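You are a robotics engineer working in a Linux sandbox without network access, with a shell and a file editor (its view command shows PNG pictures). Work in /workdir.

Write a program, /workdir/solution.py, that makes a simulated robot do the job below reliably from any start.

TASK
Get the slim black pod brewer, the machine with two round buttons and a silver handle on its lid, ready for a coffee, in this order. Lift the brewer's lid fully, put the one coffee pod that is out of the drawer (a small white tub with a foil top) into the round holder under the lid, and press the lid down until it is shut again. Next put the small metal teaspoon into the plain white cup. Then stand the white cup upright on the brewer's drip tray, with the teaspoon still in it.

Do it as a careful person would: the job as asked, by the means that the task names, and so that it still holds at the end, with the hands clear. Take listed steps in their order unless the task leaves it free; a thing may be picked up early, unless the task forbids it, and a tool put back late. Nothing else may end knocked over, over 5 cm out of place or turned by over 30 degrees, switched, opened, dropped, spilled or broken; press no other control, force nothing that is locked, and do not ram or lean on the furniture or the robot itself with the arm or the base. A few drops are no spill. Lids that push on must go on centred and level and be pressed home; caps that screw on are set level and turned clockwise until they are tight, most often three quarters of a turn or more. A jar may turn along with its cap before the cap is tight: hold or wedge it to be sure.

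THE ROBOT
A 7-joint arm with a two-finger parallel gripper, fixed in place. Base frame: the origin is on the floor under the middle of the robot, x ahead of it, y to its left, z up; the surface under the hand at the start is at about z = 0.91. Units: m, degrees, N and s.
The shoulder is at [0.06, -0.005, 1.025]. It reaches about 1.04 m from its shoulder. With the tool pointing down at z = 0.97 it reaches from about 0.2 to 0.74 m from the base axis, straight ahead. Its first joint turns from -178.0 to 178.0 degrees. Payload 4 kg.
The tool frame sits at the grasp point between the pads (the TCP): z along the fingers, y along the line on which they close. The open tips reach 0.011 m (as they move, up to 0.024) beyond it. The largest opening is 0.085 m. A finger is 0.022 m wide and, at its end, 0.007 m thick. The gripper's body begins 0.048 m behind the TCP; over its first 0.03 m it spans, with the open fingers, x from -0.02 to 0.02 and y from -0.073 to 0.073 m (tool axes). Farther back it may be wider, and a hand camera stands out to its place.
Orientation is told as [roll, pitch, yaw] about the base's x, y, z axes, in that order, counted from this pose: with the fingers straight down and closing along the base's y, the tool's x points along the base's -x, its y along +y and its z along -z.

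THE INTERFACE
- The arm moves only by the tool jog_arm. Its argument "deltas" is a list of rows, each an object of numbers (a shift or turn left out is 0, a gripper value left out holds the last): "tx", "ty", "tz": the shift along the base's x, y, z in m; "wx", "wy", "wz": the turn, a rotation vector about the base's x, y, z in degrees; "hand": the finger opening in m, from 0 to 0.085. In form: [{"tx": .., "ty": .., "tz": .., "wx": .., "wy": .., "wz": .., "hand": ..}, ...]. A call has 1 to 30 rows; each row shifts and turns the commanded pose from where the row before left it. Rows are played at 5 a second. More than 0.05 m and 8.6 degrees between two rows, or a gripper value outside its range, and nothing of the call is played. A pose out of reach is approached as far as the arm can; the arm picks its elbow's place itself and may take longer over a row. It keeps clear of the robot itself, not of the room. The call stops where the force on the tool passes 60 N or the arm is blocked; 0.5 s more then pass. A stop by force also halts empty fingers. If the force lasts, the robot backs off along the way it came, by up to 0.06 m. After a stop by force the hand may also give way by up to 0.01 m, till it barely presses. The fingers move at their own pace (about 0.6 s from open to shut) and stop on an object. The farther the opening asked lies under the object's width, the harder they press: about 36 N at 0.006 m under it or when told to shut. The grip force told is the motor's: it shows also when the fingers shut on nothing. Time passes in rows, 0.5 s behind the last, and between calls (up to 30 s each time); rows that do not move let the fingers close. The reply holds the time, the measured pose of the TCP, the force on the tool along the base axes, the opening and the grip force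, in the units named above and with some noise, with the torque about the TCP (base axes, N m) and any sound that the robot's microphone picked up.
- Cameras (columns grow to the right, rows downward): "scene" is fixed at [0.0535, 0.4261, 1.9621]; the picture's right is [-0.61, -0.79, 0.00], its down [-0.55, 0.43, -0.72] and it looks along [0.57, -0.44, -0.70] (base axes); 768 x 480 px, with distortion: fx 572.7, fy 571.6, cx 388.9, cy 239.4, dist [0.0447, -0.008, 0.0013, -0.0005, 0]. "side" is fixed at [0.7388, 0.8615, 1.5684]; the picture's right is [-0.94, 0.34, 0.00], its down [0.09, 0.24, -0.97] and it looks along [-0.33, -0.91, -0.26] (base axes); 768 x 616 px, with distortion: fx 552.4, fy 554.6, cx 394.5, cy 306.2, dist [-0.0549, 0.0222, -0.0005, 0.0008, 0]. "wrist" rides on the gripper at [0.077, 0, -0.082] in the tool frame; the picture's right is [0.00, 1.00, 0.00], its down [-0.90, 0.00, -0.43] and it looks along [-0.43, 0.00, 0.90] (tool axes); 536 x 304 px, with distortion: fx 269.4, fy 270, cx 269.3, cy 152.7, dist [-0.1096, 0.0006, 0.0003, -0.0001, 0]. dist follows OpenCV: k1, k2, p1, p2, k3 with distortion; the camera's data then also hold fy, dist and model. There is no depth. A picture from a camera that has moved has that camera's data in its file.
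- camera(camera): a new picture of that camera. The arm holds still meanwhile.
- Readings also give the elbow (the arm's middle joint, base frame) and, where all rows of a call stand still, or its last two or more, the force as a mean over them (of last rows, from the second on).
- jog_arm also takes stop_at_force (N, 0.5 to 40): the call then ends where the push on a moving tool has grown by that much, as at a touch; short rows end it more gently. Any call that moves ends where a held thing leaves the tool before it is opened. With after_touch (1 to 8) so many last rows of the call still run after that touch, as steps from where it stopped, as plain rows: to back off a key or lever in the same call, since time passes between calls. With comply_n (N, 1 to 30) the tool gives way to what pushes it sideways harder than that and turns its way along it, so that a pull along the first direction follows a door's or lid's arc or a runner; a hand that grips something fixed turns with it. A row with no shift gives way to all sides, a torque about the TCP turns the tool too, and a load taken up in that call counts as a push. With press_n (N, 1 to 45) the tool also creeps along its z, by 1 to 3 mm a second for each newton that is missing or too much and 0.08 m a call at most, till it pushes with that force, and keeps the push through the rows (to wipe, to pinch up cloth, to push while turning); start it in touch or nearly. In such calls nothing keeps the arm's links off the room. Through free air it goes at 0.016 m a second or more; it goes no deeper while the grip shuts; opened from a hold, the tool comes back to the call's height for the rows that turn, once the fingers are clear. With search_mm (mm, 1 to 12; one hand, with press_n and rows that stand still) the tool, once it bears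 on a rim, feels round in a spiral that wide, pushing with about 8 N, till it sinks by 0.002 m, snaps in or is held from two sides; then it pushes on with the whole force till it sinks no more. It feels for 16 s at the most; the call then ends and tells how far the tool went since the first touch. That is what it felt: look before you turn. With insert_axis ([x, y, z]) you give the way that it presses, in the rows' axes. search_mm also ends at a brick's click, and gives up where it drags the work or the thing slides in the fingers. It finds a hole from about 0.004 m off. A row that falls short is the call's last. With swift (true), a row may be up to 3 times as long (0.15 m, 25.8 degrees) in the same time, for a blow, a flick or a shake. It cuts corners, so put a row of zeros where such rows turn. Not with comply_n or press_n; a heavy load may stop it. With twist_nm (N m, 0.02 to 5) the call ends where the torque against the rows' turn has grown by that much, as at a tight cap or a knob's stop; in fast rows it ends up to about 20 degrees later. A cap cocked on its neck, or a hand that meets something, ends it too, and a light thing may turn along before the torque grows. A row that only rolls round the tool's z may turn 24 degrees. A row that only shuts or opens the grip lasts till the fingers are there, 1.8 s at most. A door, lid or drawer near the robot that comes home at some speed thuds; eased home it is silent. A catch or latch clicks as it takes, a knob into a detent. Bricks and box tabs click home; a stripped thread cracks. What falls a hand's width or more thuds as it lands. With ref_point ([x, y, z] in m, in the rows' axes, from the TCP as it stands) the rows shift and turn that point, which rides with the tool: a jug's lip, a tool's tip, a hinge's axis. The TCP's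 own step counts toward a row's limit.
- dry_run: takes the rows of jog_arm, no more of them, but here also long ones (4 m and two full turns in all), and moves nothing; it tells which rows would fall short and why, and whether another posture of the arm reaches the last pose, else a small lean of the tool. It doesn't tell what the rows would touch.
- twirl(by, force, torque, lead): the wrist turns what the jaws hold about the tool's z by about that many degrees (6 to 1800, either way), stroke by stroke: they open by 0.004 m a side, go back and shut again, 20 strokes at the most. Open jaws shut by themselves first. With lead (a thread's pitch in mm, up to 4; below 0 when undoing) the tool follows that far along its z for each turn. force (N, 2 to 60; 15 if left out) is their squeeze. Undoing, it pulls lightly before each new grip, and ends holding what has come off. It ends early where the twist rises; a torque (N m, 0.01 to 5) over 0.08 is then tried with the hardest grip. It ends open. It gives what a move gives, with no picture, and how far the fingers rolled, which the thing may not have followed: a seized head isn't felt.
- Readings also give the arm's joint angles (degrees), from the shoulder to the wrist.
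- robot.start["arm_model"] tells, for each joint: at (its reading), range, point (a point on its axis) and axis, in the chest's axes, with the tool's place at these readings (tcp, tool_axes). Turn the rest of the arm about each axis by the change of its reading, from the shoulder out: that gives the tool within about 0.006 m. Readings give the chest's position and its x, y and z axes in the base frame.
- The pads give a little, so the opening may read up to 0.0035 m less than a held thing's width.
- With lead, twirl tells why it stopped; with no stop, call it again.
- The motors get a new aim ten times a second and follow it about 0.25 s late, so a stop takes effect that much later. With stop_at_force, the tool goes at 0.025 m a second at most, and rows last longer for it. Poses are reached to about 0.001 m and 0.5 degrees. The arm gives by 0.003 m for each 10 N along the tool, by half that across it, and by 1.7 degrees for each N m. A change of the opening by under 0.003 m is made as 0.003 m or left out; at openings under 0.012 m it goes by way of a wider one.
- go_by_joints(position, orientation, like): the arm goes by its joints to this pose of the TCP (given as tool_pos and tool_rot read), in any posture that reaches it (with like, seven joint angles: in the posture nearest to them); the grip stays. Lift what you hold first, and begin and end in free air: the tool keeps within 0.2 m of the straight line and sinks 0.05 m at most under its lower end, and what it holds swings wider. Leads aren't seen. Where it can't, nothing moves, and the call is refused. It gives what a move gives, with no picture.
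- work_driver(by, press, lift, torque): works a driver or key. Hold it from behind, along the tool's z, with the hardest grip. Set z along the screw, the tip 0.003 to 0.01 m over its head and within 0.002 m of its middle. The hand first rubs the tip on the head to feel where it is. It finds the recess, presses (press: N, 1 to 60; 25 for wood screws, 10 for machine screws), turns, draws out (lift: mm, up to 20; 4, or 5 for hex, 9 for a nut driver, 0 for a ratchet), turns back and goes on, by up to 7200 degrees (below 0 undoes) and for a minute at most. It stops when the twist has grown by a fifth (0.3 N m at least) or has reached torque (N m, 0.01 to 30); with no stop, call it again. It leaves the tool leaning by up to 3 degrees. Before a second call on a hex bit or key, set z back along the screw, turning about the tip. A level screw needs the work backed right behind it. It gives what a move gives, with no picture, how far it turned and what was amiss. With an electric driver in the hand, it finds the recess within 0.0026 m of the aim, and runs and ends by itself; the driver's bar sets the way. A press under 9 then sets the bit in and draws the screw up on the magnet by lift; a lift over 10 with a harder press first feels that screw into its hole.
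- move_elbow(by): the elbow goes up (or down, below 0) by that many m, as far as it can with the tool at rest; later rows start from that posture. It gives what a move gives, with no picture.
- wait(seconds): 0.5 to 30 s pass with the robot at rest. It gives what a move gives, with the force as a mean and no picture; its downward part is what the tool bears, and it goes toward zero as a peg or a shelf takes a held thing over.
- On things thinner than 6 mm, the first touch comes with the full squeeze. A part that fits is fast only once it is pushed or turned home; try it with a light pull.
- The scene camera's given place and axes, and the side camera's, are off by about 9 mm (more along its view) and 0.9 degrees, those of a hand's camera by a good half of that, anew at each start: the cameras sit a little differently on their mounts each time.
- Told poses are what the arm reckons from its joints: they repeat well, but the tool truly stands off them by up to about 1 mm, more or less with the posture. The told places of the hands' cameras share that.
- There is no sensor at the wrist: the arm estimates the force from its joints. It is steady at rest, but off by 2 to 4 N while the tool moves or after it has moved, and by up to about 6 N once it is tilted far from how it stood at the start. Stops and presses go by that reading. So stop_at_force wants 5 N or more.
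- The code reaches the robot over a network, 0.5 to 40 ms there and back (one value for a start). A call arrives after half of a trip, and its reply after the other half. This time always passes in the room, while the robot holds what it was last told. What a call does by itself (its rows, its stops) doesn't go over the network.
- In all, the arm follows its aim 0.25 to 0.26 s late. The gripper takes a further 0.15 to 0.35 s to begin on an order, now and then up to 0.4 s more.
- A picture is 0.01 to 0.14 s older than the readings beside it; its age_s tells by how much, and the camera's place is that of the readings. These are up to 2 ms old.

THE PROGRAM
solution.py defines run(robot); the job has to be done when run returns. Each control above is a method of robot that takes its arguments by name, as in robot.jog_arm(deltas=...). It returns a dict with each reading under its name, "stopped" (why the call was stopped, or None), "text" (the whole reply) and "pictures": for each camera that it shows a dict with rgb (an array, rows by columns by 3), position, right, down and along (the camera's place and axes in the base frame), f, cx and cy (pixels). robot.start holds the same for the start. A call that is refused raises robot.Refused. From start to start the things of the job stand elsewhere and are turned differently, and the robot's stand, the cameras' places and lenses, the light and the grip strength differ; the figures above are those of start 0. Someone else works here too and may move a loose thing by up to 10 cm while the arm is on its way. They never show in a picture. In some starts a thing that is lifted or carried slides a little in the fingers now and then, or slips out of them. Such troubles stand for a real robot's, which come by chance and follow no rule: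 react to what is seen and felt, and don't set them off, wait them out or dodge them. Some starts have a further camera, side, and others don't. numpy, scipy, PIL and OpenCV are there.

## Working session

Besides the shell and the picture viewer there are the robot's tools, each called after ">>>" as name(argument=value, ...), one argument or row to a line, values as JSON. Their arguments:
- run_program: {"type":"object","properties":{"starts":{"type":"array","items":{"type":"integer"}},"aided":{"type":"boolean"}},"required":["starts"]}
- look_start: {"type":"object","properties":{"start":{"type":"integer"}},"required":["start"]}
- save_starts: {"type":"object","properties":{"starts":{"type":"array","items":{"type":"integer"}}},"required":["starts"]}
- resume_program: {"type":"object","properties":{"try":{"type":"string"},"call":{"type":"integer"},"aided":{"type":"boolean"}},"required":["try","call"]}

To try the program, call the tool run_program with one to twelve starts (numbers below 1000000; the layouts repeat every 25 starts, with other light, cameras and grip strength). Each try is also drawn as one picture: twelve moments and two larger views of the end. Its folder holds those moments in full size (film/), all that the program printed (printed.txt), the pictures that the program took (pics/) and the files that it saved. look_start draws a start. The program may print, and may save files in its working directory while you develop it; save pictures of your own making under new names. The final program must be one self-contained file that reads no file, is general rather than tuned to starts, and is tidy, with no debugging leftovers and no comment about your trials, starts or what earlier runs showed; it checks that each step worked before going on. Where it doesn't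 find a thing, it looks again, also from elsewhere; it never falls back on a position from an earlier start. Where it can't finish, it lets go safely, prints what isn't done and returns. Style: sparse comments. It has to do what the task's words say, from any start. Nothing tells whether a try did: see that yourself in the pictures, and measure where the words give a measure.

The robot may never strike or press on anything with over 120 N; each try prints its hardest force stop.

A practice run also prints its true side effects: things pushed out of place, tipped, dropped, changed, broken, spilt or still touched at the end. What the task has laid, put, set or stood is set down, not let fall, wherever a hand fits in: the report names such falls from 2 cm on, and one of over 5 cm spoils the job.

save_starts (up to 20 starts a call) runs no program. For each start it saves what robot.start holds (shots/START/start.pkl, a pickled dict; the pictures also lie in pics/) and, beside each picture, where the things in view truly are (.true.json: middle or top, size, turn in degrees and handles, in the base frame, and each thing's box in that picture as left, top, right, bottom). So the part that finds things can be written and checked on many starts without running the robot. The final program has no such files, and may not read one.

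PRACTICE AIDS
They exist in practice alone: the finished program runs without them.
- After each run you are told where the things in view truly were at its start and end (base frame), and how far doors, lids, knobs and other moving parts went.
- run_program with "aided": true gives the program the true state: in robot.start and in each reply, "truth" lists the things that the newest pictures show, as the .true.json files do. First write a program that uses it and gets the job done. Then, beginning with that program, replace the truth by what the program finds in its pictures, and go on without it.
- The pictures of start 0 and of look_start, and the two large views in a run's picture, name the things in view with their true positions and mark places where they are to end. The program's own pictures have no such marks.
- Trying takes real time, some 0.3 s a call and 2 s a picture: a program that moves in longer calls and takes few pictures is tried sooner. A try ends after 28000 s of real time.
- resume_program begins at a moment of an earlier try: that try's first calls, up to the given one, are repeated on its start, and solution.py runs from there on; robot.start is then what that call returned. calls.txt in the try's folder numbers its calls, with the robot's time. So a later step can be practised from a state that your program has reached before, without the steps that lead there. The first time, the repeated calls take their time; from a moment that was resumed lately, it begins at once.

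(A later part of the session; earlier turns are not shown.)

```bash
cd /workdir; ls; ls src dev runs | head -100; cat src/a_core.py
```

```text
dev
pics
runs
shots
solution.py
src
src_old
start0
v
dev:
cal.py
cal2.py
cal3.py
data.py
dist.py
e1.py
e2.py
e3.py
e4.py
e5.py
fake.py
geo.py
joint.pkl
kin.py
lib.py
lib_old.py
mont.py
mount.pkl
show.py
swiv.py
t1.py
t2.py
tab.py
xlib.py

runs:
003_start1
004_start1
005_start1
006_start1
007_start1
008_start1
009_start0
009_start2
009_start3
009_start4
009_start5
009_start7
010_start10
010_start11
010_start12
010_start13
010_start14
010_start15
010_start16
010_start17
010_start18
010_start6
010_start8
010_start9

src:
a_core.py
b_vision.py
c_aided.py
"""Gets the pod brewer ready: lid up, pod in, lid shut, teaspoon into the cup, cup onto the tray."""
import warnings
from collections import namedtuple
from copy import copy
from itertools import combinations, product

import cv2
import numpy as np
from scipy import ndimage, optimize
from scipy.spatial.transform import Rotation

warnings.filterwarnings("ignore", "Gimbal lock")

UP = np.array([0.0, 0.0, 1.0])
TOOL_DOWN = np.diag([-1.0, 1.0, -1.0])
OPEN = 0.085

# Brewer frame: origin under its middle, x out of its front, z up.
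PIVOT = np.array([-0.005, 0.0, 0.284])
HOLDER = np.array([0.065, 0.0, 0.252])
TRAY = np.array([0.068, 0.0, 0.0165])
LID_OPEN = 80.0
STAND_HEIGHT = 0.085
STAND = (-0.135, 0.215, -0.06, 0.185)

# Space round the brewer that the arm stays out of, as x, y and z ranges.
KEEP_OUT = [
    (*STAND, -0.3, 0.0),
    (-0.2, 0.5, -0.5, 0.2, -0.5, -STAND_HEIGHT),
    (0.2, 0.25, 0.0, 0.12, -0.1, -0.04),
    (-0.6, 0.05, 0.24, 1.5, -0.5, -0.06),
    (-0.6, 0.08, 0.48, 1.5, -0.5, 0.15),
    (-0.6, -0.15, -1.0, 1.5, -0.5, 1.2),
    (-0.2, 0.07, -0.6, 0.21, 0.585, 1.2),
    (-0.2, 0.0, 0.12, 0.16, 0.555, 0.6),
    (-0.2, -0.09, 0.12, 0.16, 0.39, 0.6),
    (-0.2, 0.09, -0.4, -0.078, -0.1, 0.26),
    (0.09, 0.36, -0.4, -0.165, -0.1, 0.17),
]

Pose = namedtuple("Pose", "p R")
Solid = namedtuple("Solid", "centre R half round")
Shape = namedtuple("Shape", "name rim shoulder foot height")
Tub = namedtuple("Tub", "shape top axis")
Spoon = namedtuple("Spoon", "end along")
POD = Shape("pod", 0.0254, 0.0231, 0.0179, 0.0433)
CUP = Shape("cup", 0.038, 0.038, 0.0296, 0.095)
SPOON_LENGTH = 0.135


class Failed(Exception):
    pass


def unit(v):
    return np.asarray(v, float) / np.linalg.norm(v, axis=-1, keepdims=True)


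def turn(vector):
    return Rotation.from_rotvec(vector).as_matrix()


def turn_of(R):
    return Rotation.from_matrix(R).as_rotvec()


def level(azimuth):
    return np.array([np.cos(np.radians(azimuth)), np.sin(np.radians(azimuth)), 0.0])


def azimuth_of(v):
    return np.degrees(np.arctan2(v[1], v[0]))


def hand(azimuth, pitch, camera_up=True):
    """Tool axes of a hand that comes from this azimuth and points down by this pitch."""
    c, s = np.cos(np.radians(pitch)), np.sin(np.radians(pitch))
    z = -level(azimuth) * c - UP * s
    x = (UP * c - level(azimuth) * s) * (1 if camera_up else -1)
    return np.column_stack([x, np.cross(z, x), z])


def tip_reach(opening):
    return 0.024 - 0.057 + np.sqrt(0.057 ** 2 - (opening / 2 - 0.005) ** 2)


def shifted(pose, by):
    return Pose(pose.p + by, pose.R)


def between(way, step, degrees):
    """The poses along a way, in steps of at most this size, without the first."""
    poses = []
    for a, b in zip(way, way[1:]):
        spin = turn_of(b.R @ a.R.T)
        n = int(np.ceil(max(np.linalg.norm(b.p - a.p) / step, np.degrees(np.linalg.norm(spin)) / degrees, 1)))
        poses += [Pose(a.p + (b.p - a.p) * k / n, turn(spin * k / n) @ a.R) for k in range(1, n + 1)]
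    return poses


class Brewer:
    def __init__(self, origin, facing, lid=0.0):
        self.origin, self.facing, self.lid = np.array(origin, float), facing, lid
        self.R = turn(UP * np.radians(facing))

    def at(self, *local):
        return self.origin + np.array(local if len(local) == 3 else local[0], float) @ self.R.T

    def local(self, points):
        return (points - self.origin) @ self.R

    def moved(self, by):
        """The brewer shifted by x, y and z, turned, and with its lid lifted further."""
        return Brewer(self.origin + by[:3], self.facing + by[3], self.lid + by[4])

    def ground(self, x, y):
        """Points of the tray, the stand or the cart at these places."""
        on_stand = (x > STAND[0]) & (x < STAND[1]) & (y > STAND[2]) & (y < STAND[3])
        on_tray = (abs(x) < 0.125) & (abs(y) < 0.056)
        return self.at(np.stack([x, y, np.where(on_tray, TRAY[2], np.where(on_stand, 0, -STAND_HEIGHT))], -1))

    def lid_axes(self, angle=None):
        return self.R @ turn([0, -np.radians(self.lid if angle is None else angle), 0])

    def on_lid(self, points, angle=None):
        """Places of points that ride on the lid, given from its hinge."""
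        return self.at(PIVOT) + np.asarray(points, float) @ self.lid_axes(angle).T

    def hand(self, azimuth, pitch, camera_up=True):
        return hand(self.facing + azimuth, pitch, camera_up)

    def box(self, ranges, rounded=False):
        low, high = np.reshape(ranges, (3, 2)).T
        return Solid(self.at((low + high) / 2), self.R, (high - low) / 2, rounded)

    def body(self):
        return [self.box((-0.133, 0.133, -0.058, 0.058, 0, TRAY[2])),
                self.box((-0.133, 0.003, -0.058, 0.058, 0, 0.2)),
                self.box((-0.133, 0.02, -0.058, 0.058, 0.185, 0.255)),
                self.box((-0.127, -0.03, -0.048, 0.048, 0.2, 0.29), True),
                self.box((0.011, 0.119, -0.054, 0.054, 0.175, 0.252), True),
                self.box((0.053, 0.077, -0.012, 0.012, 0.165, 0.18), True)]

    def lid_solids(self):
        parts = [((0.07, 0, -0.0175), (0.06, 0.06, 0.015), True),
                 ((0.015, 0, -0.0175), (0.025, 0.045, 0.015), False),
                 ((0.138, 0, -0.024), (0.015, 0.025, 0.004), False)]
        return [Solid(self.on_lid(centre), self.lid_axes(), np.array(half), rounded) for centre, half, rounded in parts]


def distances(points, solids):
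    nearest = np.full(points.shape[:-1], np.inf)
    for solid in solids:
        d = np.abs((points - solid.centre) @ solid.R)
        if solid.round:
            d = np.stack([np.hypot(d[..., 0], d[..., 1]) - solid.half[0], d[..., 2] - solid.half[2]], -1)
        else:
            d = d - solid.half
        nearest = np.minimum(nearest, np.linalg.norm(np.maximum(d, 0), axis=-1) + np.minimum(d.max(-1), 0))
    return nearest


def hand_balls(opening, tips=True):
    """Balls (x, y, z, radius in tool axes) that fill the hand."""
    pad, tip = opening / 2 + 0.004, tip_reach(opening)
    knuckle = 0.045 + 0.12 * opening
    balls = [(0, 0, -0.07, 0.022), (0, 0, -0.105, 0.038), (-0.046, 0, -0.098, 0.02),
             (0.0835, 0, -0.0955, 0.022), (0.055, 0, -0.11, 0.014), (0.06, 0, -0.15, 0.022)]
    balls += [(0, 0, z, 0.046) for z in (-0.145, -0.185, -0.225, -0.265, -0.31)]
    for side in (-1, 1):
        balls += [(0, side * (pad + 0.004), tip - 0.028, 0.012), (0, side * (pad + 0.012), tip - 0.05, 0.018),
                  (0, side * knuckle, -0.062, 0.018), (0, side * (knuckle - 0.012), -0.085, 0.019),
                  (0.06, side * 0.027, -0.15, 0.022)]
        if tips:
            balls += [(x, side * pad, tip - 0.006, 0.006) for x in (-0.005, 0.005)]
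    return np.array(balls)


def clearance(poses, balls, solids):
    p, R = np.array([pose.p for pose in poses]), np.array([pose.R for pose in poses])
    points = p[:, None] + np.einsum("nij,kj->nki", R, balls[:, :3])
    return (distances(points, solids) - balls[:, 3]).min()


def euler(a, b, c):
    return Rotation.from_euler("ZYZ", np.column_stack([a, b, c]), degrees=True).as_matrix()


def euler_angles(R):
    """Both sets of z-y-z angles of these turns."""
    angles = np.degrees([np.arctan2(R[:, 1, 2], R[:, 0, 2]), np.arccos(np.clip(R[:, 2, 2], -1, 1)),
                         np.arctan2(R[:, 2, 1], -R[:, 2, 0])]).T
    return angles, (angles * [1, -1, 1] + [360, 180, 360]) % 360 - 180


class Linkage:
    """The arm as a ball shoulder, a hinged elbow and a ball wrist."""
    FLANGE = np.diag([-1.0, -1.0, 1.0])

    def __init__(self, start):
        model = start["arm_model"]
        points = np.array(model["point"])
        self.shoulder = np.array([points[0, 0], points[0, 1], points[1, 2]]) + start["chest position"]
        self.upper, self.fore, self.wrist = np.linalg.norm(np.diff([*points[1::2], model["tcp"]], axis=0), axis=1)
        self.low, self.high = np.array(model["range"]).T
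        self.mast = [Solid(np.array([-0.09, 0.145, 1.1]), np.eye(3), np.array([0.03, 0.03, 0.4]), True),
                     Solid(np.array([-0.07, 0.12, 1.53]), np.eye(3), np.array([0.09, 0.09, 0.06]), True)]

    def forward(self, q):
        """Tool poses, and points along the upper arm and forearm."""
        upper = euler(q[:, 0], q[:, 1], -q[:, 2])
        fore = upper @ turn(np.outer(np.radians(q[:, 3]), [0, 1, 0]))
        tool = fore @ euler(-q[:, 4], q[:, 5], -q[:, 6]) @ self.FLANGE
        elbow = self.shoulder + self.upper * upper[:, :, 2]
        wrist = elbow + self.fore * fore[:, :, 2]
        links = [a + (b - a) * f for a, b in ((self.shoulder, elbow), (elbow, wrist)) for f in (0.25, 0.5, 0.75, 1)]
        return [Pose(*pose) for pose in zip(wrist + self.wrist * tool[:, :, 2], tool)], np.stack(links, 1)

    def link_clearance(self, q, solids):
        return distances(self.forward(q)[1], solids + self.mast).min() - 0.06

    def inverse(self, poses, swivel):
        """Joint paths through these poses, one for each branch, with the elbow this far from upright."""
        p, R = np.array([pose.p for pose in poses]), np.array([pose.R for pose in poses])
        reach = p - self.wrist * R[:, :, 2] - self.shoulder
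        span = np.linalg.norm(reach, axis=1, keepdims=True)
        if span.max() > self.upper + self.fore - 0.01 or span.min() < 0.2:
            return []
        axis = reach / span
        high = unit(UP - axis[:, 2:] * axis)
        out = np.cos(np.radians(swivel)) * high + np.sin(np.radians(swivel)) * np.cross(high, axis)
        along = (self.upper ** 2 - self.fore ** 2 + span ** 2) / (2 * span)
        elbow = along * axis + np.sqrt(self.upper ** 2 - along ** 2) * out
        z, fore = unit(elbow), unit(reach - elbow)
        y = unit(np.cross(z, fore))
        upper = np.stack([np.cross(y, z), y, z], -1)
        rest = np.stack([np.cross(y, fore), y, fore], 1) @ R @ self.FLANGE
        bend = np.degrees(np.arccos((z * fore).sum(1)))
        return [np.unwrap(np.column_stack([a * [1, 1, -1], bend, b * [-1, 1, -1]]), period=360, axis=0)
                for a in euler_angles(upper) for b in euler_angles(rest)]

    def posture(self, poses, now, solids):
        """The best joint angles from which to follow these poses, with their cost."""
        best = (np.inf, None)
        for swivel in (15, 0, 30, -15, 45, -30, -45):
            for q in self.inverse(poses, swivel):
                room = np.minimum(q - self.low, self.high - q)
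                room[1:, [0, 2]] = 90
                if room.min() < 2 or abs(q[0, [0, 2]]).max() > 140:
                    continue
                cost = (0.002 * abs(q[0] - now).sum() + 0.006 * abs(swivel - 10) + 0.003 * abs(q[0, 2])
                        + 0.04 * np.maximum(20 - room.min(0), 0).sum() + 0.5 * (q[0, 5] < 0))
                if cost < best[0] and self.link_clearance(q, solids) > 0.025:
                    best = (cost, q[0])
        return best


class Arm:
    def __init__(self, robot):
        self.robot, self.state = robot, robot.start
        self.linkage = Linkage(robot.start)
        self.random = np.random.default_rng(0)

    @property
    def pose(self):
        R = Rotation.from_euler("xyz", self.state["tool_rot"], degrees=True).as_matrix()
        return Pose(np.array(self.state["tool_pos"]), R @ TOOL_DOWN)

    @property
    def joints(self):
        return np.array(self.state["joint angles"])

    @property
    def opening(self):
        return float(np.clip(self.state["grip_width"], 0, OPEN))

    def follow(self, *way, step=0.025, opening=None, touch=None):
        """Moves the tool in straight lines; tells whether it got to the end."""
        poses = [self.pose] + between([self.pose, *way], step, 7)
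        rows = [dict(zip(("tx", "ty", "tz", "wx", "wy", "wz"),
                         map(float, (*(b.p - a.p), *np.degrees(turn_of(b.R @ a.R.T))))))
                for a, b in zip(poses, poses[1:])]
        if opening is not None:
            rows[0]["hand"] = float(opening)
        options = {} if touch is None else {"stop_at_force": touch}
        for first in range(0, len(rows), 30):
            self.state = self.robot.jog_arm(deltas=rows[first:first + 30], **options)
            if self.state["stopped"]:
                return False
        return np.linalg.norm(self.pose.p - way[-1].p) < 0.006

    def grip(self, opening):
        self.state = self.robot.jog_arm(deltas=[{"hand": float(np.clip(opening, 0, OPEN))}])

    def route(self, goal, balls, solids):
        """Joint angles to pass on the way to the goal, clear of the solids."""
        linkage, start = self.linkage, self.joints

        def gap(*corners):
            q = np.vstack([np.linspace(a, b, int(abs(b - a).max() / 4) + 2) for a, b in zip(corners, corners[1:])])
            return min(clearance(linkage.forward(q)[0], balls, solids), linkage.link_clearance(q, solids))

        needed = min(0.03, gap(start, start) - 0.004, gap(goal, goal) - 0.004)
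        if gap(start, goal) > needed:
            return [goal]
        for spread in (5, 10, 20, 35):
            share = self.random.uniform(0.1, 0.9, (120, 1))
            vias = start + share * (goal - start) + self.random.normal(0, spread, (120, 7))
            for via in np.clip(vias, linkage.low + 5, linkage.high - 5):
                if gap(via, via) > needed and gap(start, via, goal) > needed:
                    return [via, goal]
        return None

    def swing(self, pose, goal, balls, solids):
        """Goes to a pose through free air by the joints; tells whether it got there."""
        corners = self.route(goal, balls, solids)
        if corners is None:
            return False
        corners = [self.joints] + corners
        stops = np.vstack([np.linspace(a, b, int(abs(b - a).max() / 50) + 2)[1:] for a, b in zip(corners, corners[1:])])
        for q, stop in zip(stops, self.linkage.forward(stops)[0][:-1] + [pose]):
            angles = Rotation.from_matrix(stop.R @ TOOL_DOWN).as_euler("xyz", degrees=True)
            try:
                self.state = self.robot.go_by_joints(position=stop.p.tolist(), orientation=angles.tolist(),
                                                     like=q.tolist())
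            except self.robot.Refused:
                return False
            if self.state["stopped"]:
                return False
        return True
```

```bash
cd /workdir; cat src/b_vision.py
```

```text
class View:
    """One picture, with the geometry of its camera."""

    def __init__(self, picture):
        self.axes = np.array([picture["right"], picture["down"], picture["along"]], float)
        self.place = np.array(picture["position"], float)
        self.focal = np.array([picture["f"], picture.get("fy", picture["f"])])
        self.centre = np.array([picture["cx"], picture["cy"]])
        self.dist = picture.get("dist", [0.0] * 5)
        grey = np.asarray(picture["rgb"]).max(2).astype(np.float32)
        self.grey = grey / max(float(np.percentile(grey, 97)), 60.0)
        self.hidden = np.zeros(grey.shape, np.uint8)
        self.blurred = {}

    def remounted(self, error):
        """The same picture, its camera shifted and turned on its mount."""
        view = copy(self)
        view.place = self.place + error[:3] @ self.axes
        view.axes = turn(-error[3:]) @ self.axes
        return view

    def without(self, *shapes):
        """The same picture with the outlines of these sets of points blanked out."""
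        view = copy(self)
        view.hidden, view.blurred = self.hidden.copy(), {}
        for points in shapes:
            points = points[(points - self.place) @ self.axes[2] > 0.01]
            if len(points) > 2:
                cv2.fillConvexPoly(view.hidden, cv2.convexHull(self.pixels(points).round().astype(np.int32)), 1)
        return view

    def pixels(self, points):
        p = (points - self.place) @ self.axes.T
        depth = np.maximum(p[..., 2], 1e-3)
        x, y = np.clip(p[..., 0] / depth, -9, 9), np.clip(p[..., 1] / depth, -9, 9)
        k1, k2, p1, p2, k3 = self.dist
        r = np.minimum(x * x + y * y, 2.0)
        gain = 1 + r * (k1 + r * (k2 + r * k3)) + 2 * p1 * y + 2 * p2 * x
        pixels = np.stack([x * gain + p2 * r, y * gain + p1 * r], -1) * self.focal + self.centre
        return np.where(p[..., 2:] > 0.01, pixels, -99.0)

    def read(self, pixels, blur=0.7):
        """Brightness at these pixels; NaN where they are hidden or outside the picture."""
        if blur not in self.blurred:
            self.blurred[blur] = np.where(self.hidden, np.nan, cv2.GaussianBlur(self.grey, (0, 0), blur))
        return ndimage.map_coordinates(self.blurred[blur], [pixels[..., 1], pixels[..., 0]], order=1, cval=np.nan)

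    def at(self, points):
        return self.read(self.pixels(points))

    def span(self, length, point):
        return self.focal[0] * length / np.linalg.norm(point - self.place)

    def trace(self, edges):
        """Pixels of edges, and unit steps across them toward their dark side."""
        at, dark, along = self.pixels(edges)
        across = (along - at)[..., ::-1] * [1, -1]
        across *= np.sign((across * (dark - at)).sum(-1, keepdims=True))
        return at, across / (np.linalg.norm(across, axis=-1, keepdims=True) + 1e-9)

    def drop(self, at, across, width):
        return self.read(at - width * across, 0.6 * width) - self.read(at + width * across, 0.6 * width)

    def match(self, edges, width=1.5):
        """From -1 to 1, how well the picture shows each of these edge points."""
        drop = self.drop(*self.trace(edges), width)
        return drop / (abs(drop) + 0.1)


def average(values, least=0.6):
    """The mean along the last axis; unseen values count as zero only where under this share was seen."""
    return np.nansum(values, -1) / np.maximum(np.isfinite(values).sum(-1), least * values.shape[-1])


def grid(*axes):
    return np.stack(np.meshgrid(*axes, indexing="ij"), -1).reshape(-1, len(axes))


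def settle(model, guess, spread, reaches=(5, 4, 3, 2)):
    """Parameters at which the (view, edges) pairs of a model lie on the edges in their pictures."""
    x = guess = np.array(guess, float)
    for reach in reaches:
        marks = []
        for view, edges in model(x):
            at, across = view.trace(edges)
            steps = np.linspace(-reach, reach, 10 * reach + 1)
            drops = np.nan_to_num(view.drop(at + steps[:, None, None] * across, across, 1.2))
            best = drops.argmax(0)
            sure = (drops.max(0) > 0.04) & (abs(steps[best]) < reach)
            marks.append((at + steps[best, None] * across, across * sure[:, None]))

        def misfit(trial):
            gaps = [((view.pixels(edges[0]) - at) * across).sum(1)
                    for (view, edges), (at, across) in zip(model(trial), marks)]
            return np.concatenate(gaps + [(trial - guess) / spread])

        x = optimize.least_squares(misfit, x, x_scale=spread, loss="soft_l1", f_scale=0.7, max_nfev=6).x
    return x


def edges_of(points, dark, along):
    """Edge points, each with a neighbour on its dark side and one along the edge."""
    return np.stack([points, points + 0.001 * dark, points + 0.001 * along])


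def segment(a, b, dark, n):
    return edges_of(np.linspace(a, b, n + 2)[1:-1], np.array(dark), unit(np.subtract(b, a)))


def arc(centre, radius, first, last, n, outward=1, upward=0):
    angles = np.radians(np.linspace(first, last, 2 * n + 1)[1::2])
    radial = np.column_stack([np.cos(angles), np.sin(angles), 0 * angles])
    return edges_of(centre + radius * radial, outward * radial + upward * UP, np.cross(UP, radial))


def pad_edges(opening):
    """Outlines of the grey finger plates that face the hand camera, in tool axes."""
    edges, x = [], 0.0117
    tip = tip_reach(opening) - 0.0051 + 0.014 * opening
    for side in (-1, 1):
        inner, outer, back = side * (opening / 2 + 0.0008), side * (opening / 2 + 0.0058), tip - 0.0337
        edges += [segment((x, inner, back), (x, inner, tip), (0, -side, 0), 8 if opening > 0.01 else 0),
                  segment((x, outer, back), (x, outer, tip), (0, side, 0), 8),
                  segment((x, inner, tip), (x, outer, tip), (0, 0, 1), 4),
                  segment((x, inner, back), (x, outer, back), (0, 0, -1), 4)]
    return np.concatenate(edges, 1)


def finger_shapes(tool, opening):
    tip, half = tip_reach(opening), opening / 2
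    boxes = [box for side in (-1, 1) for box in (
        grid((-0.012, 0.013), side * np.array([half - 0.001, half + 0.009]), (tip - 0.04, tip - 0.002)),
        grid((-0.012, 0.013), side * np.array([half, half + 0.018]), (tip - 0.05, tip - 0.022)),
        grid((-0.016, 0.018), side * np.array([half, half + 0.035]), (-0.07, tip - 0.04)))]
    return [tool.p + box @ tool.R.T for box in boxes]


def solid_shape(solid):
    rim = arc(0, 1, 0, 360, 16)[0] if solid.round else grid((-1, 1), (-1, 1), (0,))
    return solid.centre + np.vstack([rim + UP, rim - UP]) * solid.half @ solid.R.T


BUTTONS = np.array([[0.0748, -0.022, -0.0015], [0.0748, 0.022, -0.0015]])
LID_TOP = np.concatenate([arc(BUTTONS[0], 0.0107, 0, 360, 14), arc(BUTTONS[1], 0.0107, 0, 360, 14),
                          segment((0.1505, -0.022, -0.02), (0.1505, 0.022, -0.02), (-1, 0, 0), 10),
                          segment((0.137, -0.0252, -0.022), (0.15, -0.0252, -0.022), (0, -1, 0), 4),
                          segment((0.137, 0.0252, -0.022), (0.15, 0.0252, -0.022), (0, 1, 0), 4)], 1)
LID_UNDER = arc(np.array([0.07, 0, -0.032]), 0.0555, -120, 120, 32, -1)
FUNNEL = arc(HOLDER + 0.002 * UP, 0.039, -70, 70, 16, -1)


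def sees_lid_top(brewer, view):
    return brewer.lid_axes()[:, 2] @ (view.place - brewer.on_lid(BUTTONS[0])) > 0


def brewer_edges(brewer, top):
    return brewer.on_lid(LID_TOP) if top else np.concatenate([brewer.on_lid(LID_UNDER), brewer.at(FUNNEL)], 1)


def brewer_fit(brewer, view, width=1.5):
    return average(view.match(brewer_edges(brewer, sees_lid_top(brewer, view)), width))


def refit_brewer(brewer, view, spread, reaches=(5, 4, 3, 2)):
    """The brewer moved onto its picture, within this spread of x, y, z, turn and lid angle."""
    top = sees_lid_top(brewer, view)
    return brewer.moved(settle(lambda x: [(view, brewer_edges(brewer.moved(x), top))], np.zeros(5), spread, reaches))


def spot_brewer(view, floor):
    """The shut brewer, known by two bright rings on a black lid with a silver tab before them; or None."""
    cell = 0.002
    xs, ys = np.arange(-0.1, 1.1, cell), np.arange(-0.9, 0.9, cell)
    plane = grid(xs, ys, [floor + PIVOT[2] + BUTTONS[0, 2]]).reshape(len(xs), len(ys), 3)
    top = np.log(np.nan_to_num(view.at(plane), nan=1) + 0.05).astype(np.float32)
    radius = cell * np.hypot(*np.mgrid[-13:14, -13:14])
    disc = (radius < 0.011).astype(np.float32)
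    around = cv2.dilate(cv2.blur(top, (3, 3)), ((radius > 0.017) & (radius < 0.026)).astype(np.uint8))
    inside = cv2.filter2D(top, -1, disc / disc.sum())
    rings = np.argwhere((inside == ndimage.maximum_filter(inside, 9)) & (inside > around) & (around < np.log(0.5)))
    best = (0.2, None)
    for a, b in combinations(plane[tuple(rings.T)], 2):
        if abs(np.linalg.norm(b - a) - 0.044) < 0.009:
            for facing in azimuth_of(b - a) + np.array([90, -90]):
                guess = Brewer((a + b) / 2 - turn(UP * np.radians(facing)) @ (PIVOT + BUTTONS.mean(0)), facing)
                brewer = refit_brewer(guess, view, (0.02, 0.02, 0.02, 6, 0.001), (3, 2))
                fit = view.match(brewer.on_lid(LID_TOP))
                score = min(average(fit[:14]), average(fit[14:28]), average(fit[28:]))
                best = max(best, (score, brewer), key=lambda pair: pair[0])
    return best[1]


def pad_shift(shots):
    """Roughly how far the hand camera is off its told place, from (view, tool pose, opening) shots of the fingers."""
    shifts = grid(*[np.arange(-0.012, 0.0121, 0.0012)] * 2, np.arange(-0.021, 0.0211, 0.003))
    fits = [view.match((tool.p + pad_edges(opening) @ tool.R.T)[:, None] - (shifts @ view.axes)[:, None], 2.5)
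            for view, tool, opening in shots]
    return np.append(shifts[average(np.hstack(fits)).argmax()], np.zeros(3))


def calibrate(shots, mount, brewer):
    """The hand camera's error on its mount and the brewer's place, fitted together to these shots."""
    clear = [view.without(*finger_shapes(tool, opening)) for view, tool, opening in shots]
    pads = [(view, tool.p + pad_edges(opening) @ tool.R.T) for view, tool, opening in shots]

    def model(x):
        lid = brewer.moved(np.append(x[6:], 0)).on_lid(LID_TOP)
        return [(view.remounted(x[:6]), edges) for view, edges in pads + [(view, lid) for view in clear]]

    x = settle(model, np.append(mount, np.zeros(4)), [0.005] * 3 + [0.008] * 3 + [0.01] * 3 + [3], (6, 5, 4, 3, 2))
    return x[:6], brewer.moved(np.append(x[6:], 0))


def tub_edges(tub, eye):
    """The outline of a tub, or of many at once, as seen from this place."""
    shape, top, axis = tub.shape, tub.top[..., None, :], tub.axis[..., None, :]
    taper = (shape.shoulder - shape.foot) / shape.height
    sight = eye - top + axis * shape.height / 2
    above = (sight * axis).sum(-1, keepdims=True)
    distance = np.linalg.norm(sight - above * axis, axis=-1, keepdims=True) + 1e-9
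    near = (sight - above * axis) / distance
    side = np.cross(axis, near)
    graze = np.arccos(np.clip(((shape.shoulder + shape.foot) / 2 + above * taper) / distance, -0.9, 0.9))
    flip = np.pi * (above < 0)

    def ring(angle, depth, radius):
        radial = near * np.cos(angle) + side * np.sin(angle)
        return top - depth * axis + radius * radial, radial

    rim = ring(np.pi + flip + np.radians(np.linspace(-90, 90, 13))[:, None], 0, shape.rim)
    foot = ring(flip + np.radians(np.linspace(-65, 65, 7))[:, None], shape.height, shape.foot)
    depth = shape.height * np.tile(np.linspace(0.35, 0.85, 5), 2)[:, None]
    walls = ring(graze * np.repeat([-1, 1], 5)[:, None], depth, shape.shoulder - taper * depth)
    return np.concatenate([edges_of(*rim, np.cross(axis, rim[1])), edges_of(*foot, np.cross(axis, foot[1])),
                           edges_of(*walls, axis + taper * walls[1])], -2)


def tub_fit(tub, view, width=1.5):
    """How well the picture shows a tub that is white inside its outline and darker around it."""
    edges = tub_edges(tub, view.place)
    inside = view.at(0.75 * edges[0] + 0.25 * edges[0].mean(-2, keepdims=True))
    return average(view.match(edges, width) - np.clip(1.5 - 4 * inside, 0, 1), 0.7)


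def tub_solid(tub, margin=0.0):
    radius = tub.shape.rim + margin
    return Solid(tub.top - tub.axis * tub.shape.height / 2, axes_along(tub.axis),
                 np.array([radius, radius, tub.shape.height / 2 + margin]), True)


def axes_along(z, x=UP):
    """Axes with this z and their x toward this direction, as far as it can be."""
    y = np.cross(z, x)
    y = unit(y if np.linalg.norm(y) > 0.01 else np.cross(z, [1, 0, 0]))
    return np.column_stack([np.cross(y, z), y, z])


def tubs_on(shape, ground, lying):
    if not lying:
        return Tub(shape, ground + shape.height * UP, UP + 0 * ground)
    slope = (shape.shoulder - shape.foot) / shape.height
    axes = np.array([unit(level(a) + slope * UP) for a in range(0, 360, 20)])
    middles = ground + UP * (shape.shoulder + shape.foot) / 2
    tops = (middles[:, None] + axes * shape.height / 2).reshape(-1, 3)
    return Tub(shape, tops, np.tile(axes, (len(ground), 1)))


def refit_tub(tub, view, spread, reaches=(6, 4, 3, 2)):
    """The tub moved onto its picture, within this spread of its shift and its turn about its middle."""
    def moved(x):
        axis = turn(x[3:]) @ tub.axis
        return Tub(tub.shape, tub.top + x[:3] + (axis - tub.axis) * tub.shape.height / 2, axis)

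    return moved(settle(lambda x: [(view, tub_edges(moved(x), view.place))], np.zeros(6), spread, reaches))


def spot_tub(view, trials, step):
    """Of these trial tubs, this far apart, the one that the picture shows best, with its fit."""
    width = int(np.clip(view.span(0.8 * step, trials.top.mean(0)), 2, 7))
    fits = np.concatenate([tub_fit(Tub(trials.shape, trials.top[k:k + 5000], trials.axis[k:k + 5000]), view, width)
                           for k in range(0, len(trials.top), 5000)])
    tub = Tub(trials.shape, trials.top[fits.argmax()], trials.axis[fits.argmax()])
    free = 0.003 if tub.axis[2] > 0.999 else 0.15
    tub = refit_tub(tub, view, [0.01, 0.01, 0.0005 + 0.02 * free, free, free, free])
    return tub_fit(tub, view), tub


def spot_spoon(views, brewer, height, ranges):
    """The best likeness of a spoon that lies at this height within these ranges, with its fit."""
    cell = 0.0015
    middle = np.array([ranges[0] + ranges[1], ranges[2] + ranges[3], 2 * height]) / 2
    reach = np.hypot(ranges[1] - ranges[0], ranges[3] - ranges[2]) / 2 + 0.08
    steps = np.arange(-reach, reach, cell)
    plane = grid(steps, steps, [0]).reshape(len(steps), len(steps), 3)

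    def ahead(image, distance, axis=0):
        return np.roll(image, -round(distance / cell), axis)

    def stretch(image, first, last):
        """Means over this stretch of the spoon's length, by the place of its middle."""
        n = round((last - first) / cell)
        total, seen = (cv2.blur(part.astype(np.float32), (1, n)) for part in (np.nan_to_num(image), np.isfinite(image)))
        return ahead(total / np.maximum(seen, 0.7), (first + last - SPOON_LENGTH) / 2)

    def likeness(azimuth):
        points = middle + plane @ turn(UP * np.radians(azimuth)).T
        lines, bowls = [], []
        for view in views:
            top = view.at(brewer.at(points))
            flanks = [np.fmax(ahead(top, d, 1), ahead(top, -d, 1)) for d in (0.009, 0.02)]
            rise = np.max([ahead(top, d, 1) * (1 - 30 * abs(d)) for d in cell * np.arange(-3, 4)], 0) - flanks[0]
            lines.append(np.clip(rise / 0.15, 0, 1) * (0.7 + 0.3 * np.clip((top - flanks[0]) / 0.15, 0, 1)))
            bowls.append(np.clip((np.minimum(ahead(top, 0.0075, 1), ahead(top, -0.0075, 1)) - 0.15) / 0.25, 0, 1))
        line, bowl = (np.nansum(m, 0) / np.where(np.isnan(m).all(0), np.nan, np.isfinite(m).sum(0))
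                      for m in map(np.array, (lines, bowls)))
        handle = np.minimum(stretch(line, 0, 0.047), stretch(line, 0.047, 0.094))
        fit = (0.3 * handle + 0.35 * stretch(line, 0, 0.094) + 0.35 * np.minimum(stretch(bowl, 0.1, 0.12), 2 * handle)
               - 0.12 * stretch(line, -0.015, 0) - 0.15 * stretch(bowl, 0.08, 0.094))
        x, y = points[..., 0], points[..., 1]
        fit[(x < ranges[0]) | (x > ranges[1]) | (y < ranges[2]) | (y > ranges[3])] = -1
        return fit.max(), azimuth, tuple(points.reshape(-1, 3)[fit.argmax()])

    rough = max(map(likeness, range(0, 360, 5)))[1]
    fit, azimuth, centre = max(map(likeness, range(rough - 4, rough + 5)))
    along = level(brewer.facing + azimuth)
    return fit, Spoon(brewer.at(centre) - along * SPOON_LENGTH / 2, along)
```

```bash
cd /workdir; cat src/c_aided.py; cat dev/lib.py dev/data.py dev/t2.py dev/geo.py
```

```text
SHOTS = []


class Job:
    tag = ''
    def __init__(self, robot):
        self.robot, self.arm = robot, Arm(robot)
        self.things = {}
        self.known = {}
        self.see()
        self.room = [self.brewer.box(r) for r in KEEP_OUT]

    def see(self, cams=()):
        for c in cams:
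            r = self.robot.camera(camera=c)
            for t in r['truth']: self.known[t['name']] = t
            SHOTS.append(dict(cam=c, tag=self.tag, pos=list(map(float, r['pictures'][c]['position'])), w=self.arm.opening, p=self.arm.pose.p.tolist(), R=self.arm.pose.R.tolist(), truth={n: t for n, t in self.known.items() if n in ('dark roast pod', 'teaspoon', 'coffee cup', 'pod brewer', 'brewer lid')}))
        if not cams:
            for t in self.arm.state['truth']: self.known[t['name']] = t
        k = self.known
        self.brewer = Brewer([*k['pod brewer']['centre'][:2], 1.005], k['pod brewer']['yaw'] - 90, k['brewer lid']['now'])
        for n, t in k.items():
            if n in ('dark roast pod', 'teaspoon', 'coffee cup', 'pod brewer'):
                s = (tuple(t['centre']), t['yaw'], t['tilt'])
                if self.things.get(n) != s:
                    self.things[n] = s
                    if n != 'pod brewer': print('      ', n, self.brewer.local(np.array(t['centre'])).round(3), round((t['yaw'] - self.brewer.facing + 180) % 360 - 180), t['tilt'], 'in tool', ((np.array(t['centre']) - self.arm.pose.p) @ self.arm.pose.R).round(3))
                    else: print('      ', n, s)

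    def c(self, n):
        return np.array(self.known[n]['centre'])

    def log(self, tag):
        a = self.arm; self.tag = tag.split(' True')[0]
        print(tag, a.state['time_s'], self.brewer.local(a.pose.p).round(3), 'w', a.state['grip_width'], a.state['grasp_force'], 'q', a.joints.round(), (a.state['stopped'] or '')[:110], a.state.get('heard', ''), 'lid', self.brewer.lid)
        self.see()

    def solids(self, lid=True, cup=True):
        s = self.room + self.brewer.body() + (self.brewer.lid_solids() if lid else [])
        if cup: s = s + [Solid(self.c('coffee cup'), np.eye(3), np.array([.038, .038, .048]), True)]
        return s

    def start(self, way, tag, **k):
        s = self.solids(**k)
        cost, q = self.arm.linkage.posture(way[:1] + between(way, .03, 10), self.arm.joints, s)
        if q is None: raise Failed('no posture ' + tag)
        ok = self.arm.swing(way[0], q, hand_balls(self.arm.opening), self.solids())
        self.log('swing ' + tag + ' %s cost %.2f want %s' % (ok, cost, q.round()))
        if not ok: raise Failed('no route ' + tag)

    def go(self, tag, *way, **k):
        ok = self.arm.follow(*way, **k); self.log(tag); return ok

    def all(self):
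        a, b = self.arm, self.brewer
        print('start', b.local(a.pose.p).round(3))
        if b.local(a.pose.p)[0] < .1:
            self.go('out', shifted(a.pose, (.12 - b.local(a.pose.p)[0]) * b.R[:, 0] + .08 * UP + .05 * b.R[:, 1]), step=.04)
        self.start([Pose(b.at(.2, .02, .31), b.hand(15, 25))], 'look')
        self.see(['wrist']); a.grip(0); self.see(['wrist'])
        self.go('look2', Pose(b.at(.2, .04, .25), b.hand(10, 10))); self.see(['wrist'])
        b = self.brewer
        H = b.hand(15, 0); tip = 0.011 * H[:, 0] + 0.024 * H[:, 2]
        arc = [Pose(b.on_lid([.139, 0, -.028], x) - tip, H) for x in np.linspace(0, 80.5, 21)]
        self.go('under', shifted(arc[0], -.012 * UP))
        self.go('lift', *arc, step=.02)
        self.go('back', shifted(arc[-1], -.08 * H[:, 2]), Pose(b.at(.17, .02, .33), b.hand(10, 25)), opening=OPEN)
        self.see(['wrist'])
        P = b.hand(5, 12)
        self.start([Pose(b.at(.21, .01, .12), P)], 'podlook'); self.see(['wrist'])
        off = 0.008 * P[:, 2] - 0.0045 * UP
        for k in range(3):
            g = Pose(self.c('dark roast pod') + .022 * UP - off, P)
            self.go('prepod', shifted(g, -.06 * P[:, 2]), opening=.07); self.see(['wrist'])
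            if np.linalg.norm(self.c('dark roast pod') + .022 * UP - off - g.p) < .004: break
        self.go('pod', g, step=.015); self.see(['wrist'])
        a.grip(.037); self.log('grip'); self.see(['wrist'])
        h = Pose(b.at(HOLDER) + 0.06 * UP - off, P)
        way = [shifted(g, .012 * UP), shifted(g, .012 * UP - .085 * P[:, 2]), shifted(h, .1 * b.R[:, 0]), h]
        for w in way:
            if not self.go('carry', w): self.see(['wrist', 'scene']); self.robot.wait(seconds=2); self.see(['scene']); return
        self.see(['wrist'])
        self.go('down', shifted(h, -.04 * UP))
        self.go('touch', shifted(h, -.06 * UP), step=.002, touch=5)
        a.grip(.05); self.log('release')
        self.go('away', shifted(h, -.03 * UP), Pose(b.at(.15, .02, .33), b.hand(10, 25)))
        self.see(['wrist']); a.grip(0)
        H = b.hand(80, 5)
        hook = lambda x, gap=0: Pose(b.on_lid([.151, 0, -.02 + gap], x) - .009 * b.R[:, 0] - .018 * H[:, 2], H)
        way = [shifted(hook(80, .012), -.08 * H[:, 2]), hook(80, .012)] + [hook(x) for x in range(75, 29, -5)]
        way.append(shifted(way[-1], .04 * UP))
        self.start(way, 'hook')
        self.go('hook', *way[1:], step=.02)
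        H = b.hand(20, 20)
        press = lambda x: Pose(b.on_lid([.143, 0, -.02], x) + .011 * H[:, 0] - .024 * H[:, 2], H)
        way = [press(x) for x in (45, 35, 25, 15, 6)]
        self.start(way, 'press')
        self.go('press', *way[1:], step=.015)
        self.go('home', press(-3), step=.002, touch=8)
        self.go('away', Pose(b.at(.2, .03, .31), H), opening=OPEN); self.see(['wrist'])
        self.start([Pose(b.at(.2, .12, .19), b.hand(0, 30))], 'spoonlook'); self.see(['wrist'])
        self.go('spoonlook2', Pose(b.at(.1, .15, .17), b.hand(0, 35))); self.see(['wrist'])
        a.grip(.035)
        for k in range(3):
            c = self.c('teaspoon'); az = self.known['teaspoon']['yaw'] + 90; d = level(az)
            H = hand(az, 73, False)
            G = c - d * .0385; G[2] = c[2] - .002
            g = Pose(G - .023 * H[:, 2] - .008 * H[:, 0], H)
            pre = shifted(g, -.09 * H[:, 2])
            if k == 0: self.start([pre, g], 'prespoon')
            else: self.go('prespoon', pre)
            self.see(['wrist'])
            if np.linalg.norm(self.c('teaspoon') - c) < .004: break
        self.go('spoon', shifted(g, .012 * UP), step=.015); self.see(['wrist'])
        self.go('touch', shifted(g, -.008 * UP), step=.002, touch=6)
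        self.go('up', shifted(a.pose, .001 * UP))
        a.grip(0); self.log('grip'); self.see(['wrist'])
        if not self.go('lift', shifted(g, .03 * UP), step=.015): self.see(['wrist', 'scene']); self.robot.wait(seconds=2); self.see(['scene']); return
        self.see(['wrist', 'scene'])
        az = b.facing + 90
        I = hand(az, 10, False)
        rim = self.c('coffee cup') + .0475 * UP
        way = [shifted(g, .1 * UP + .03 * d), Pose(rim + .11 * UP - .06 * b.R[:, 0], hand(az, 40, False)), Pose(rim + .115 * UP, I)]
        for w in way:
            if not self.go('carry', w): self.see(['wrist', 'scene']); self.robot.wait(seconds=2); self.see(['scene']); return
        self.see(['wrist', 'scene'])
        rim = self.c('coffee cup') + .0475 * UP
        self.go('in', Pose(rim + .115 * UP, I), Pose(rim + .022 * UP - .012 * level(az), I), step=.015)
        a.grip(.025); self.log('release')
        self.go('away', shifted(a.pose, -.04 * I[:, 2] + .02 * UP), Pose(rim + .12 * UP + .05 * level(az), hand(az, 55, False)))
        self.go('clear', shifted(a.pose, .04 * UP + .04 * b.R[:, 0]), opening=OPEN); self.see(['wrist'])
        C = b.hand(0, 5)
        self.start([Pose(rim + .07 * UP + .07 * b.R[:, 0], b.hand(0, 20))], 'cuplook'); self.see(['wrist'])
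        for k in range(3):
            c = self.c('coffee cup')
            g = Pose(c + .0225 * UP - .003 * C[:, 2], C)
            self.go('precup', shifted(g, -.07 * C[:, 2])); self.see(['wrist'])
            if np.linalg.norm(self.c('coffee cup') - c) < .004: break
        self.go('cup', g, step=.015); self.see(['wrist'])
        a.grip(.068); self.log('grip'); self.see(['wrist'])
        t = Pose(b.at(TRAY) + .07 * UP - .003 * C[:, 2], C)
        way = [shifted(g, .026 * UP), shifted(t, .01 * UP + .09 * b.R[:, 0]), shifted(t, .008 * UP)]
        for w in way:
            if not self.go('carry', w, step=.02): self.see(['wrist', 'scene']); self.robot.wait(seconds=2); self.see(['scene']); return
        self.see(['wrist'])
        self.go('touch', shifted(t, -.01 * UP), step=.002, touch=5)
        a.grip(OPEN); self.log('release')
        self.go('away', shifted(t, -.1 * C[:, 2])); self.see(['wrist'])


def run(robot):
    np.set_printoptions(suppress=True)
    import sys, json
    SHOTS.clear()
    old = sys.stdout; sys.stdout = open('log.txt', 'w')
    try: Job(robot).all()
    except Failed as e: print('FAILED', e)
    sys.stdout.close(); sys.stdout = old
    json.dump(SHOTS, open('shots.json', 'w'))
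from copy import copy
exec(open('/workdir/src/a_core.py').read()+open('/workdir/src/b_vision.py').read())
from data import *
np.set_printoptions(suppress=True,precision=4,linewidth=170)
def draw(view,pts,col=(0,255,0),im=None,sc=3,rgb=None):
    if im is None: im=cv2.resize(gam(rgb) if rgb is not None else cv2.cvtColor((255*np.clip(view.grey,0,1)**.7).astype(np.uint8),cv2.COLOR_GRAY2BGR),None,fx=sc,fy=sc,interpolation=cv2.INTER_CUBIC)
    for p in view.pixels(np.reshape(pts,(-1,3))): cv2.circle(im,tuple(((p+.5)*sc-.5).round().astype(int)),1,col,-1)
    return im
import json,glob,numpy as np,cv2,os
def shots(run):
    d=glob.glob(f'/workdir/runs/{run}')[0]
    S=json.load(open(d+'/shots.json'));F=[f for f in sorted(glob.glob(d+'/pics/*.png')) if not os.path.basename(f).startswith('000')]
    assert len(S)==len(F),(len(S),len(F))
    for s,f in zip(S,F):
        s['file']=f;s['pic']=json.load(open(f[:-4]+'.json'));s['pic']['rgb']=cv2.imread(f)[:,:,::-1].copy()
    return S
RUNS=[os.path.basename(d) for d in sorted(glob.glob('/workdir/runs/010*'),key=lambda x:int(x.split('start')[1]))]
def gam(rgb,g=.7): return (255*(rgb[:,:,::-1]/255.)**g).astype(np.uint8)
from lib import *
from geo import start,truth
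import time
for s in range(40):
    st=start(s);t=truth(s)['pod brewer'];o=[]
    for c in('scene','side'):
        if c not in st['pictures']:continue
        t0=time.time();v=View(st['pictures'][c]);b=spot_brewer(v,1.005)
        o.append(c+(' none' if b is None else ' %s %.0f %.2f %.1fs'%(((b.origin-[*t['centre'][:2],1.005])*1000).round(),(b.facing-t['yaw']+90+180)%360-180,brewer_fit(b,v),time.time()-t0)))
    print(s,*o)
import json,pickle,glob,numpy as np,cv2
FR={0:(0.6788,0.1344,135),1:(0.6081,0.0636,135),2:(0.535,0.425,180)}
def truth(s):
    th={}
    for f in glob.glob(f'/workdir/shots/{s}/pics/*.true.json'):
        for t in json.load(open(f))['things']: th[t['name']]=t
    return th
def frame(s):
    b=truth(s)['pod brewer']; yaw=np.radians(b['yaw']-90)
    R=np.array([[np.cos(yaw),-np.sin(yaw),0],[np.sin(yaw),np.cos(yaw),0],[0,0,1]])
    return R,np.array([*b['centre'][:2],0])
def start(s): return pickle.load(open(f'/workdir/shots/{s}/start.pkl','rb'))
class Cam:
    def __init__(s,p,fr=None):
        s.R=np.array([p['right'],p['down'],p['along']],float); s.t=np.array(p['position'],float)
        if fr is not None:
            s.R=s.R@fr[0]; s.t=fr[0].T@(s.t-fr[1])
        s.K=np.array([[p['f'],0,p['cx']],[0,p.get('fy',p['f']),p['cy']],[0,0,1.]]); s.d=np.array(p.get('dist',[0]*5),float); s.rgb=p.get('rgb')
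    def proj(s,P):
        P=np.asarray(P,float).reshape(-1,3); X=(P-s.t)@s.R.T
        return cv2.projectPoints(X,np.zeros(3),np.zeros(3),s.K,s.d)[0].reshape(-1,2)
    def ray(s,px):
        n=cv2.undistortPoints(np.asarray(px,float).reshape(-1,1,2),s.K,s.d).reshape(-1,2)
        d=np.c_[n,np.ones(len(n))]@s.R
        return d/np.linalg.norm(d,axis=1)[:,None]
    def onz(s,px,z):
        d=s.ray(px); return s.t+d*((z-s.t[2])/d[:,2])[:,None]
def tri(obs):
    A=np.zeros((3,3));b=np.zeros(3)
    for c,px in obs:
        d=c.ray(px)[0];M=np.eye(3)-np.outer(d,d);A+=M;b+=M@c.t
    P=np.linalg.solve(A,b)
    return P,[float(np.round(np.linalg.norm(c.proj(P)[0]-px),1)) for c,px in obs]
def cam(s,n): return Cam(start(s)['pictures'][n],frame(s))
def loadcam(png,fr=None):
    p=json.load(open(png[:-4]+'.json')); p['rgb']=cv2.imread(png)[:,:,::-1].copy(); return Cam(p,fr)
```

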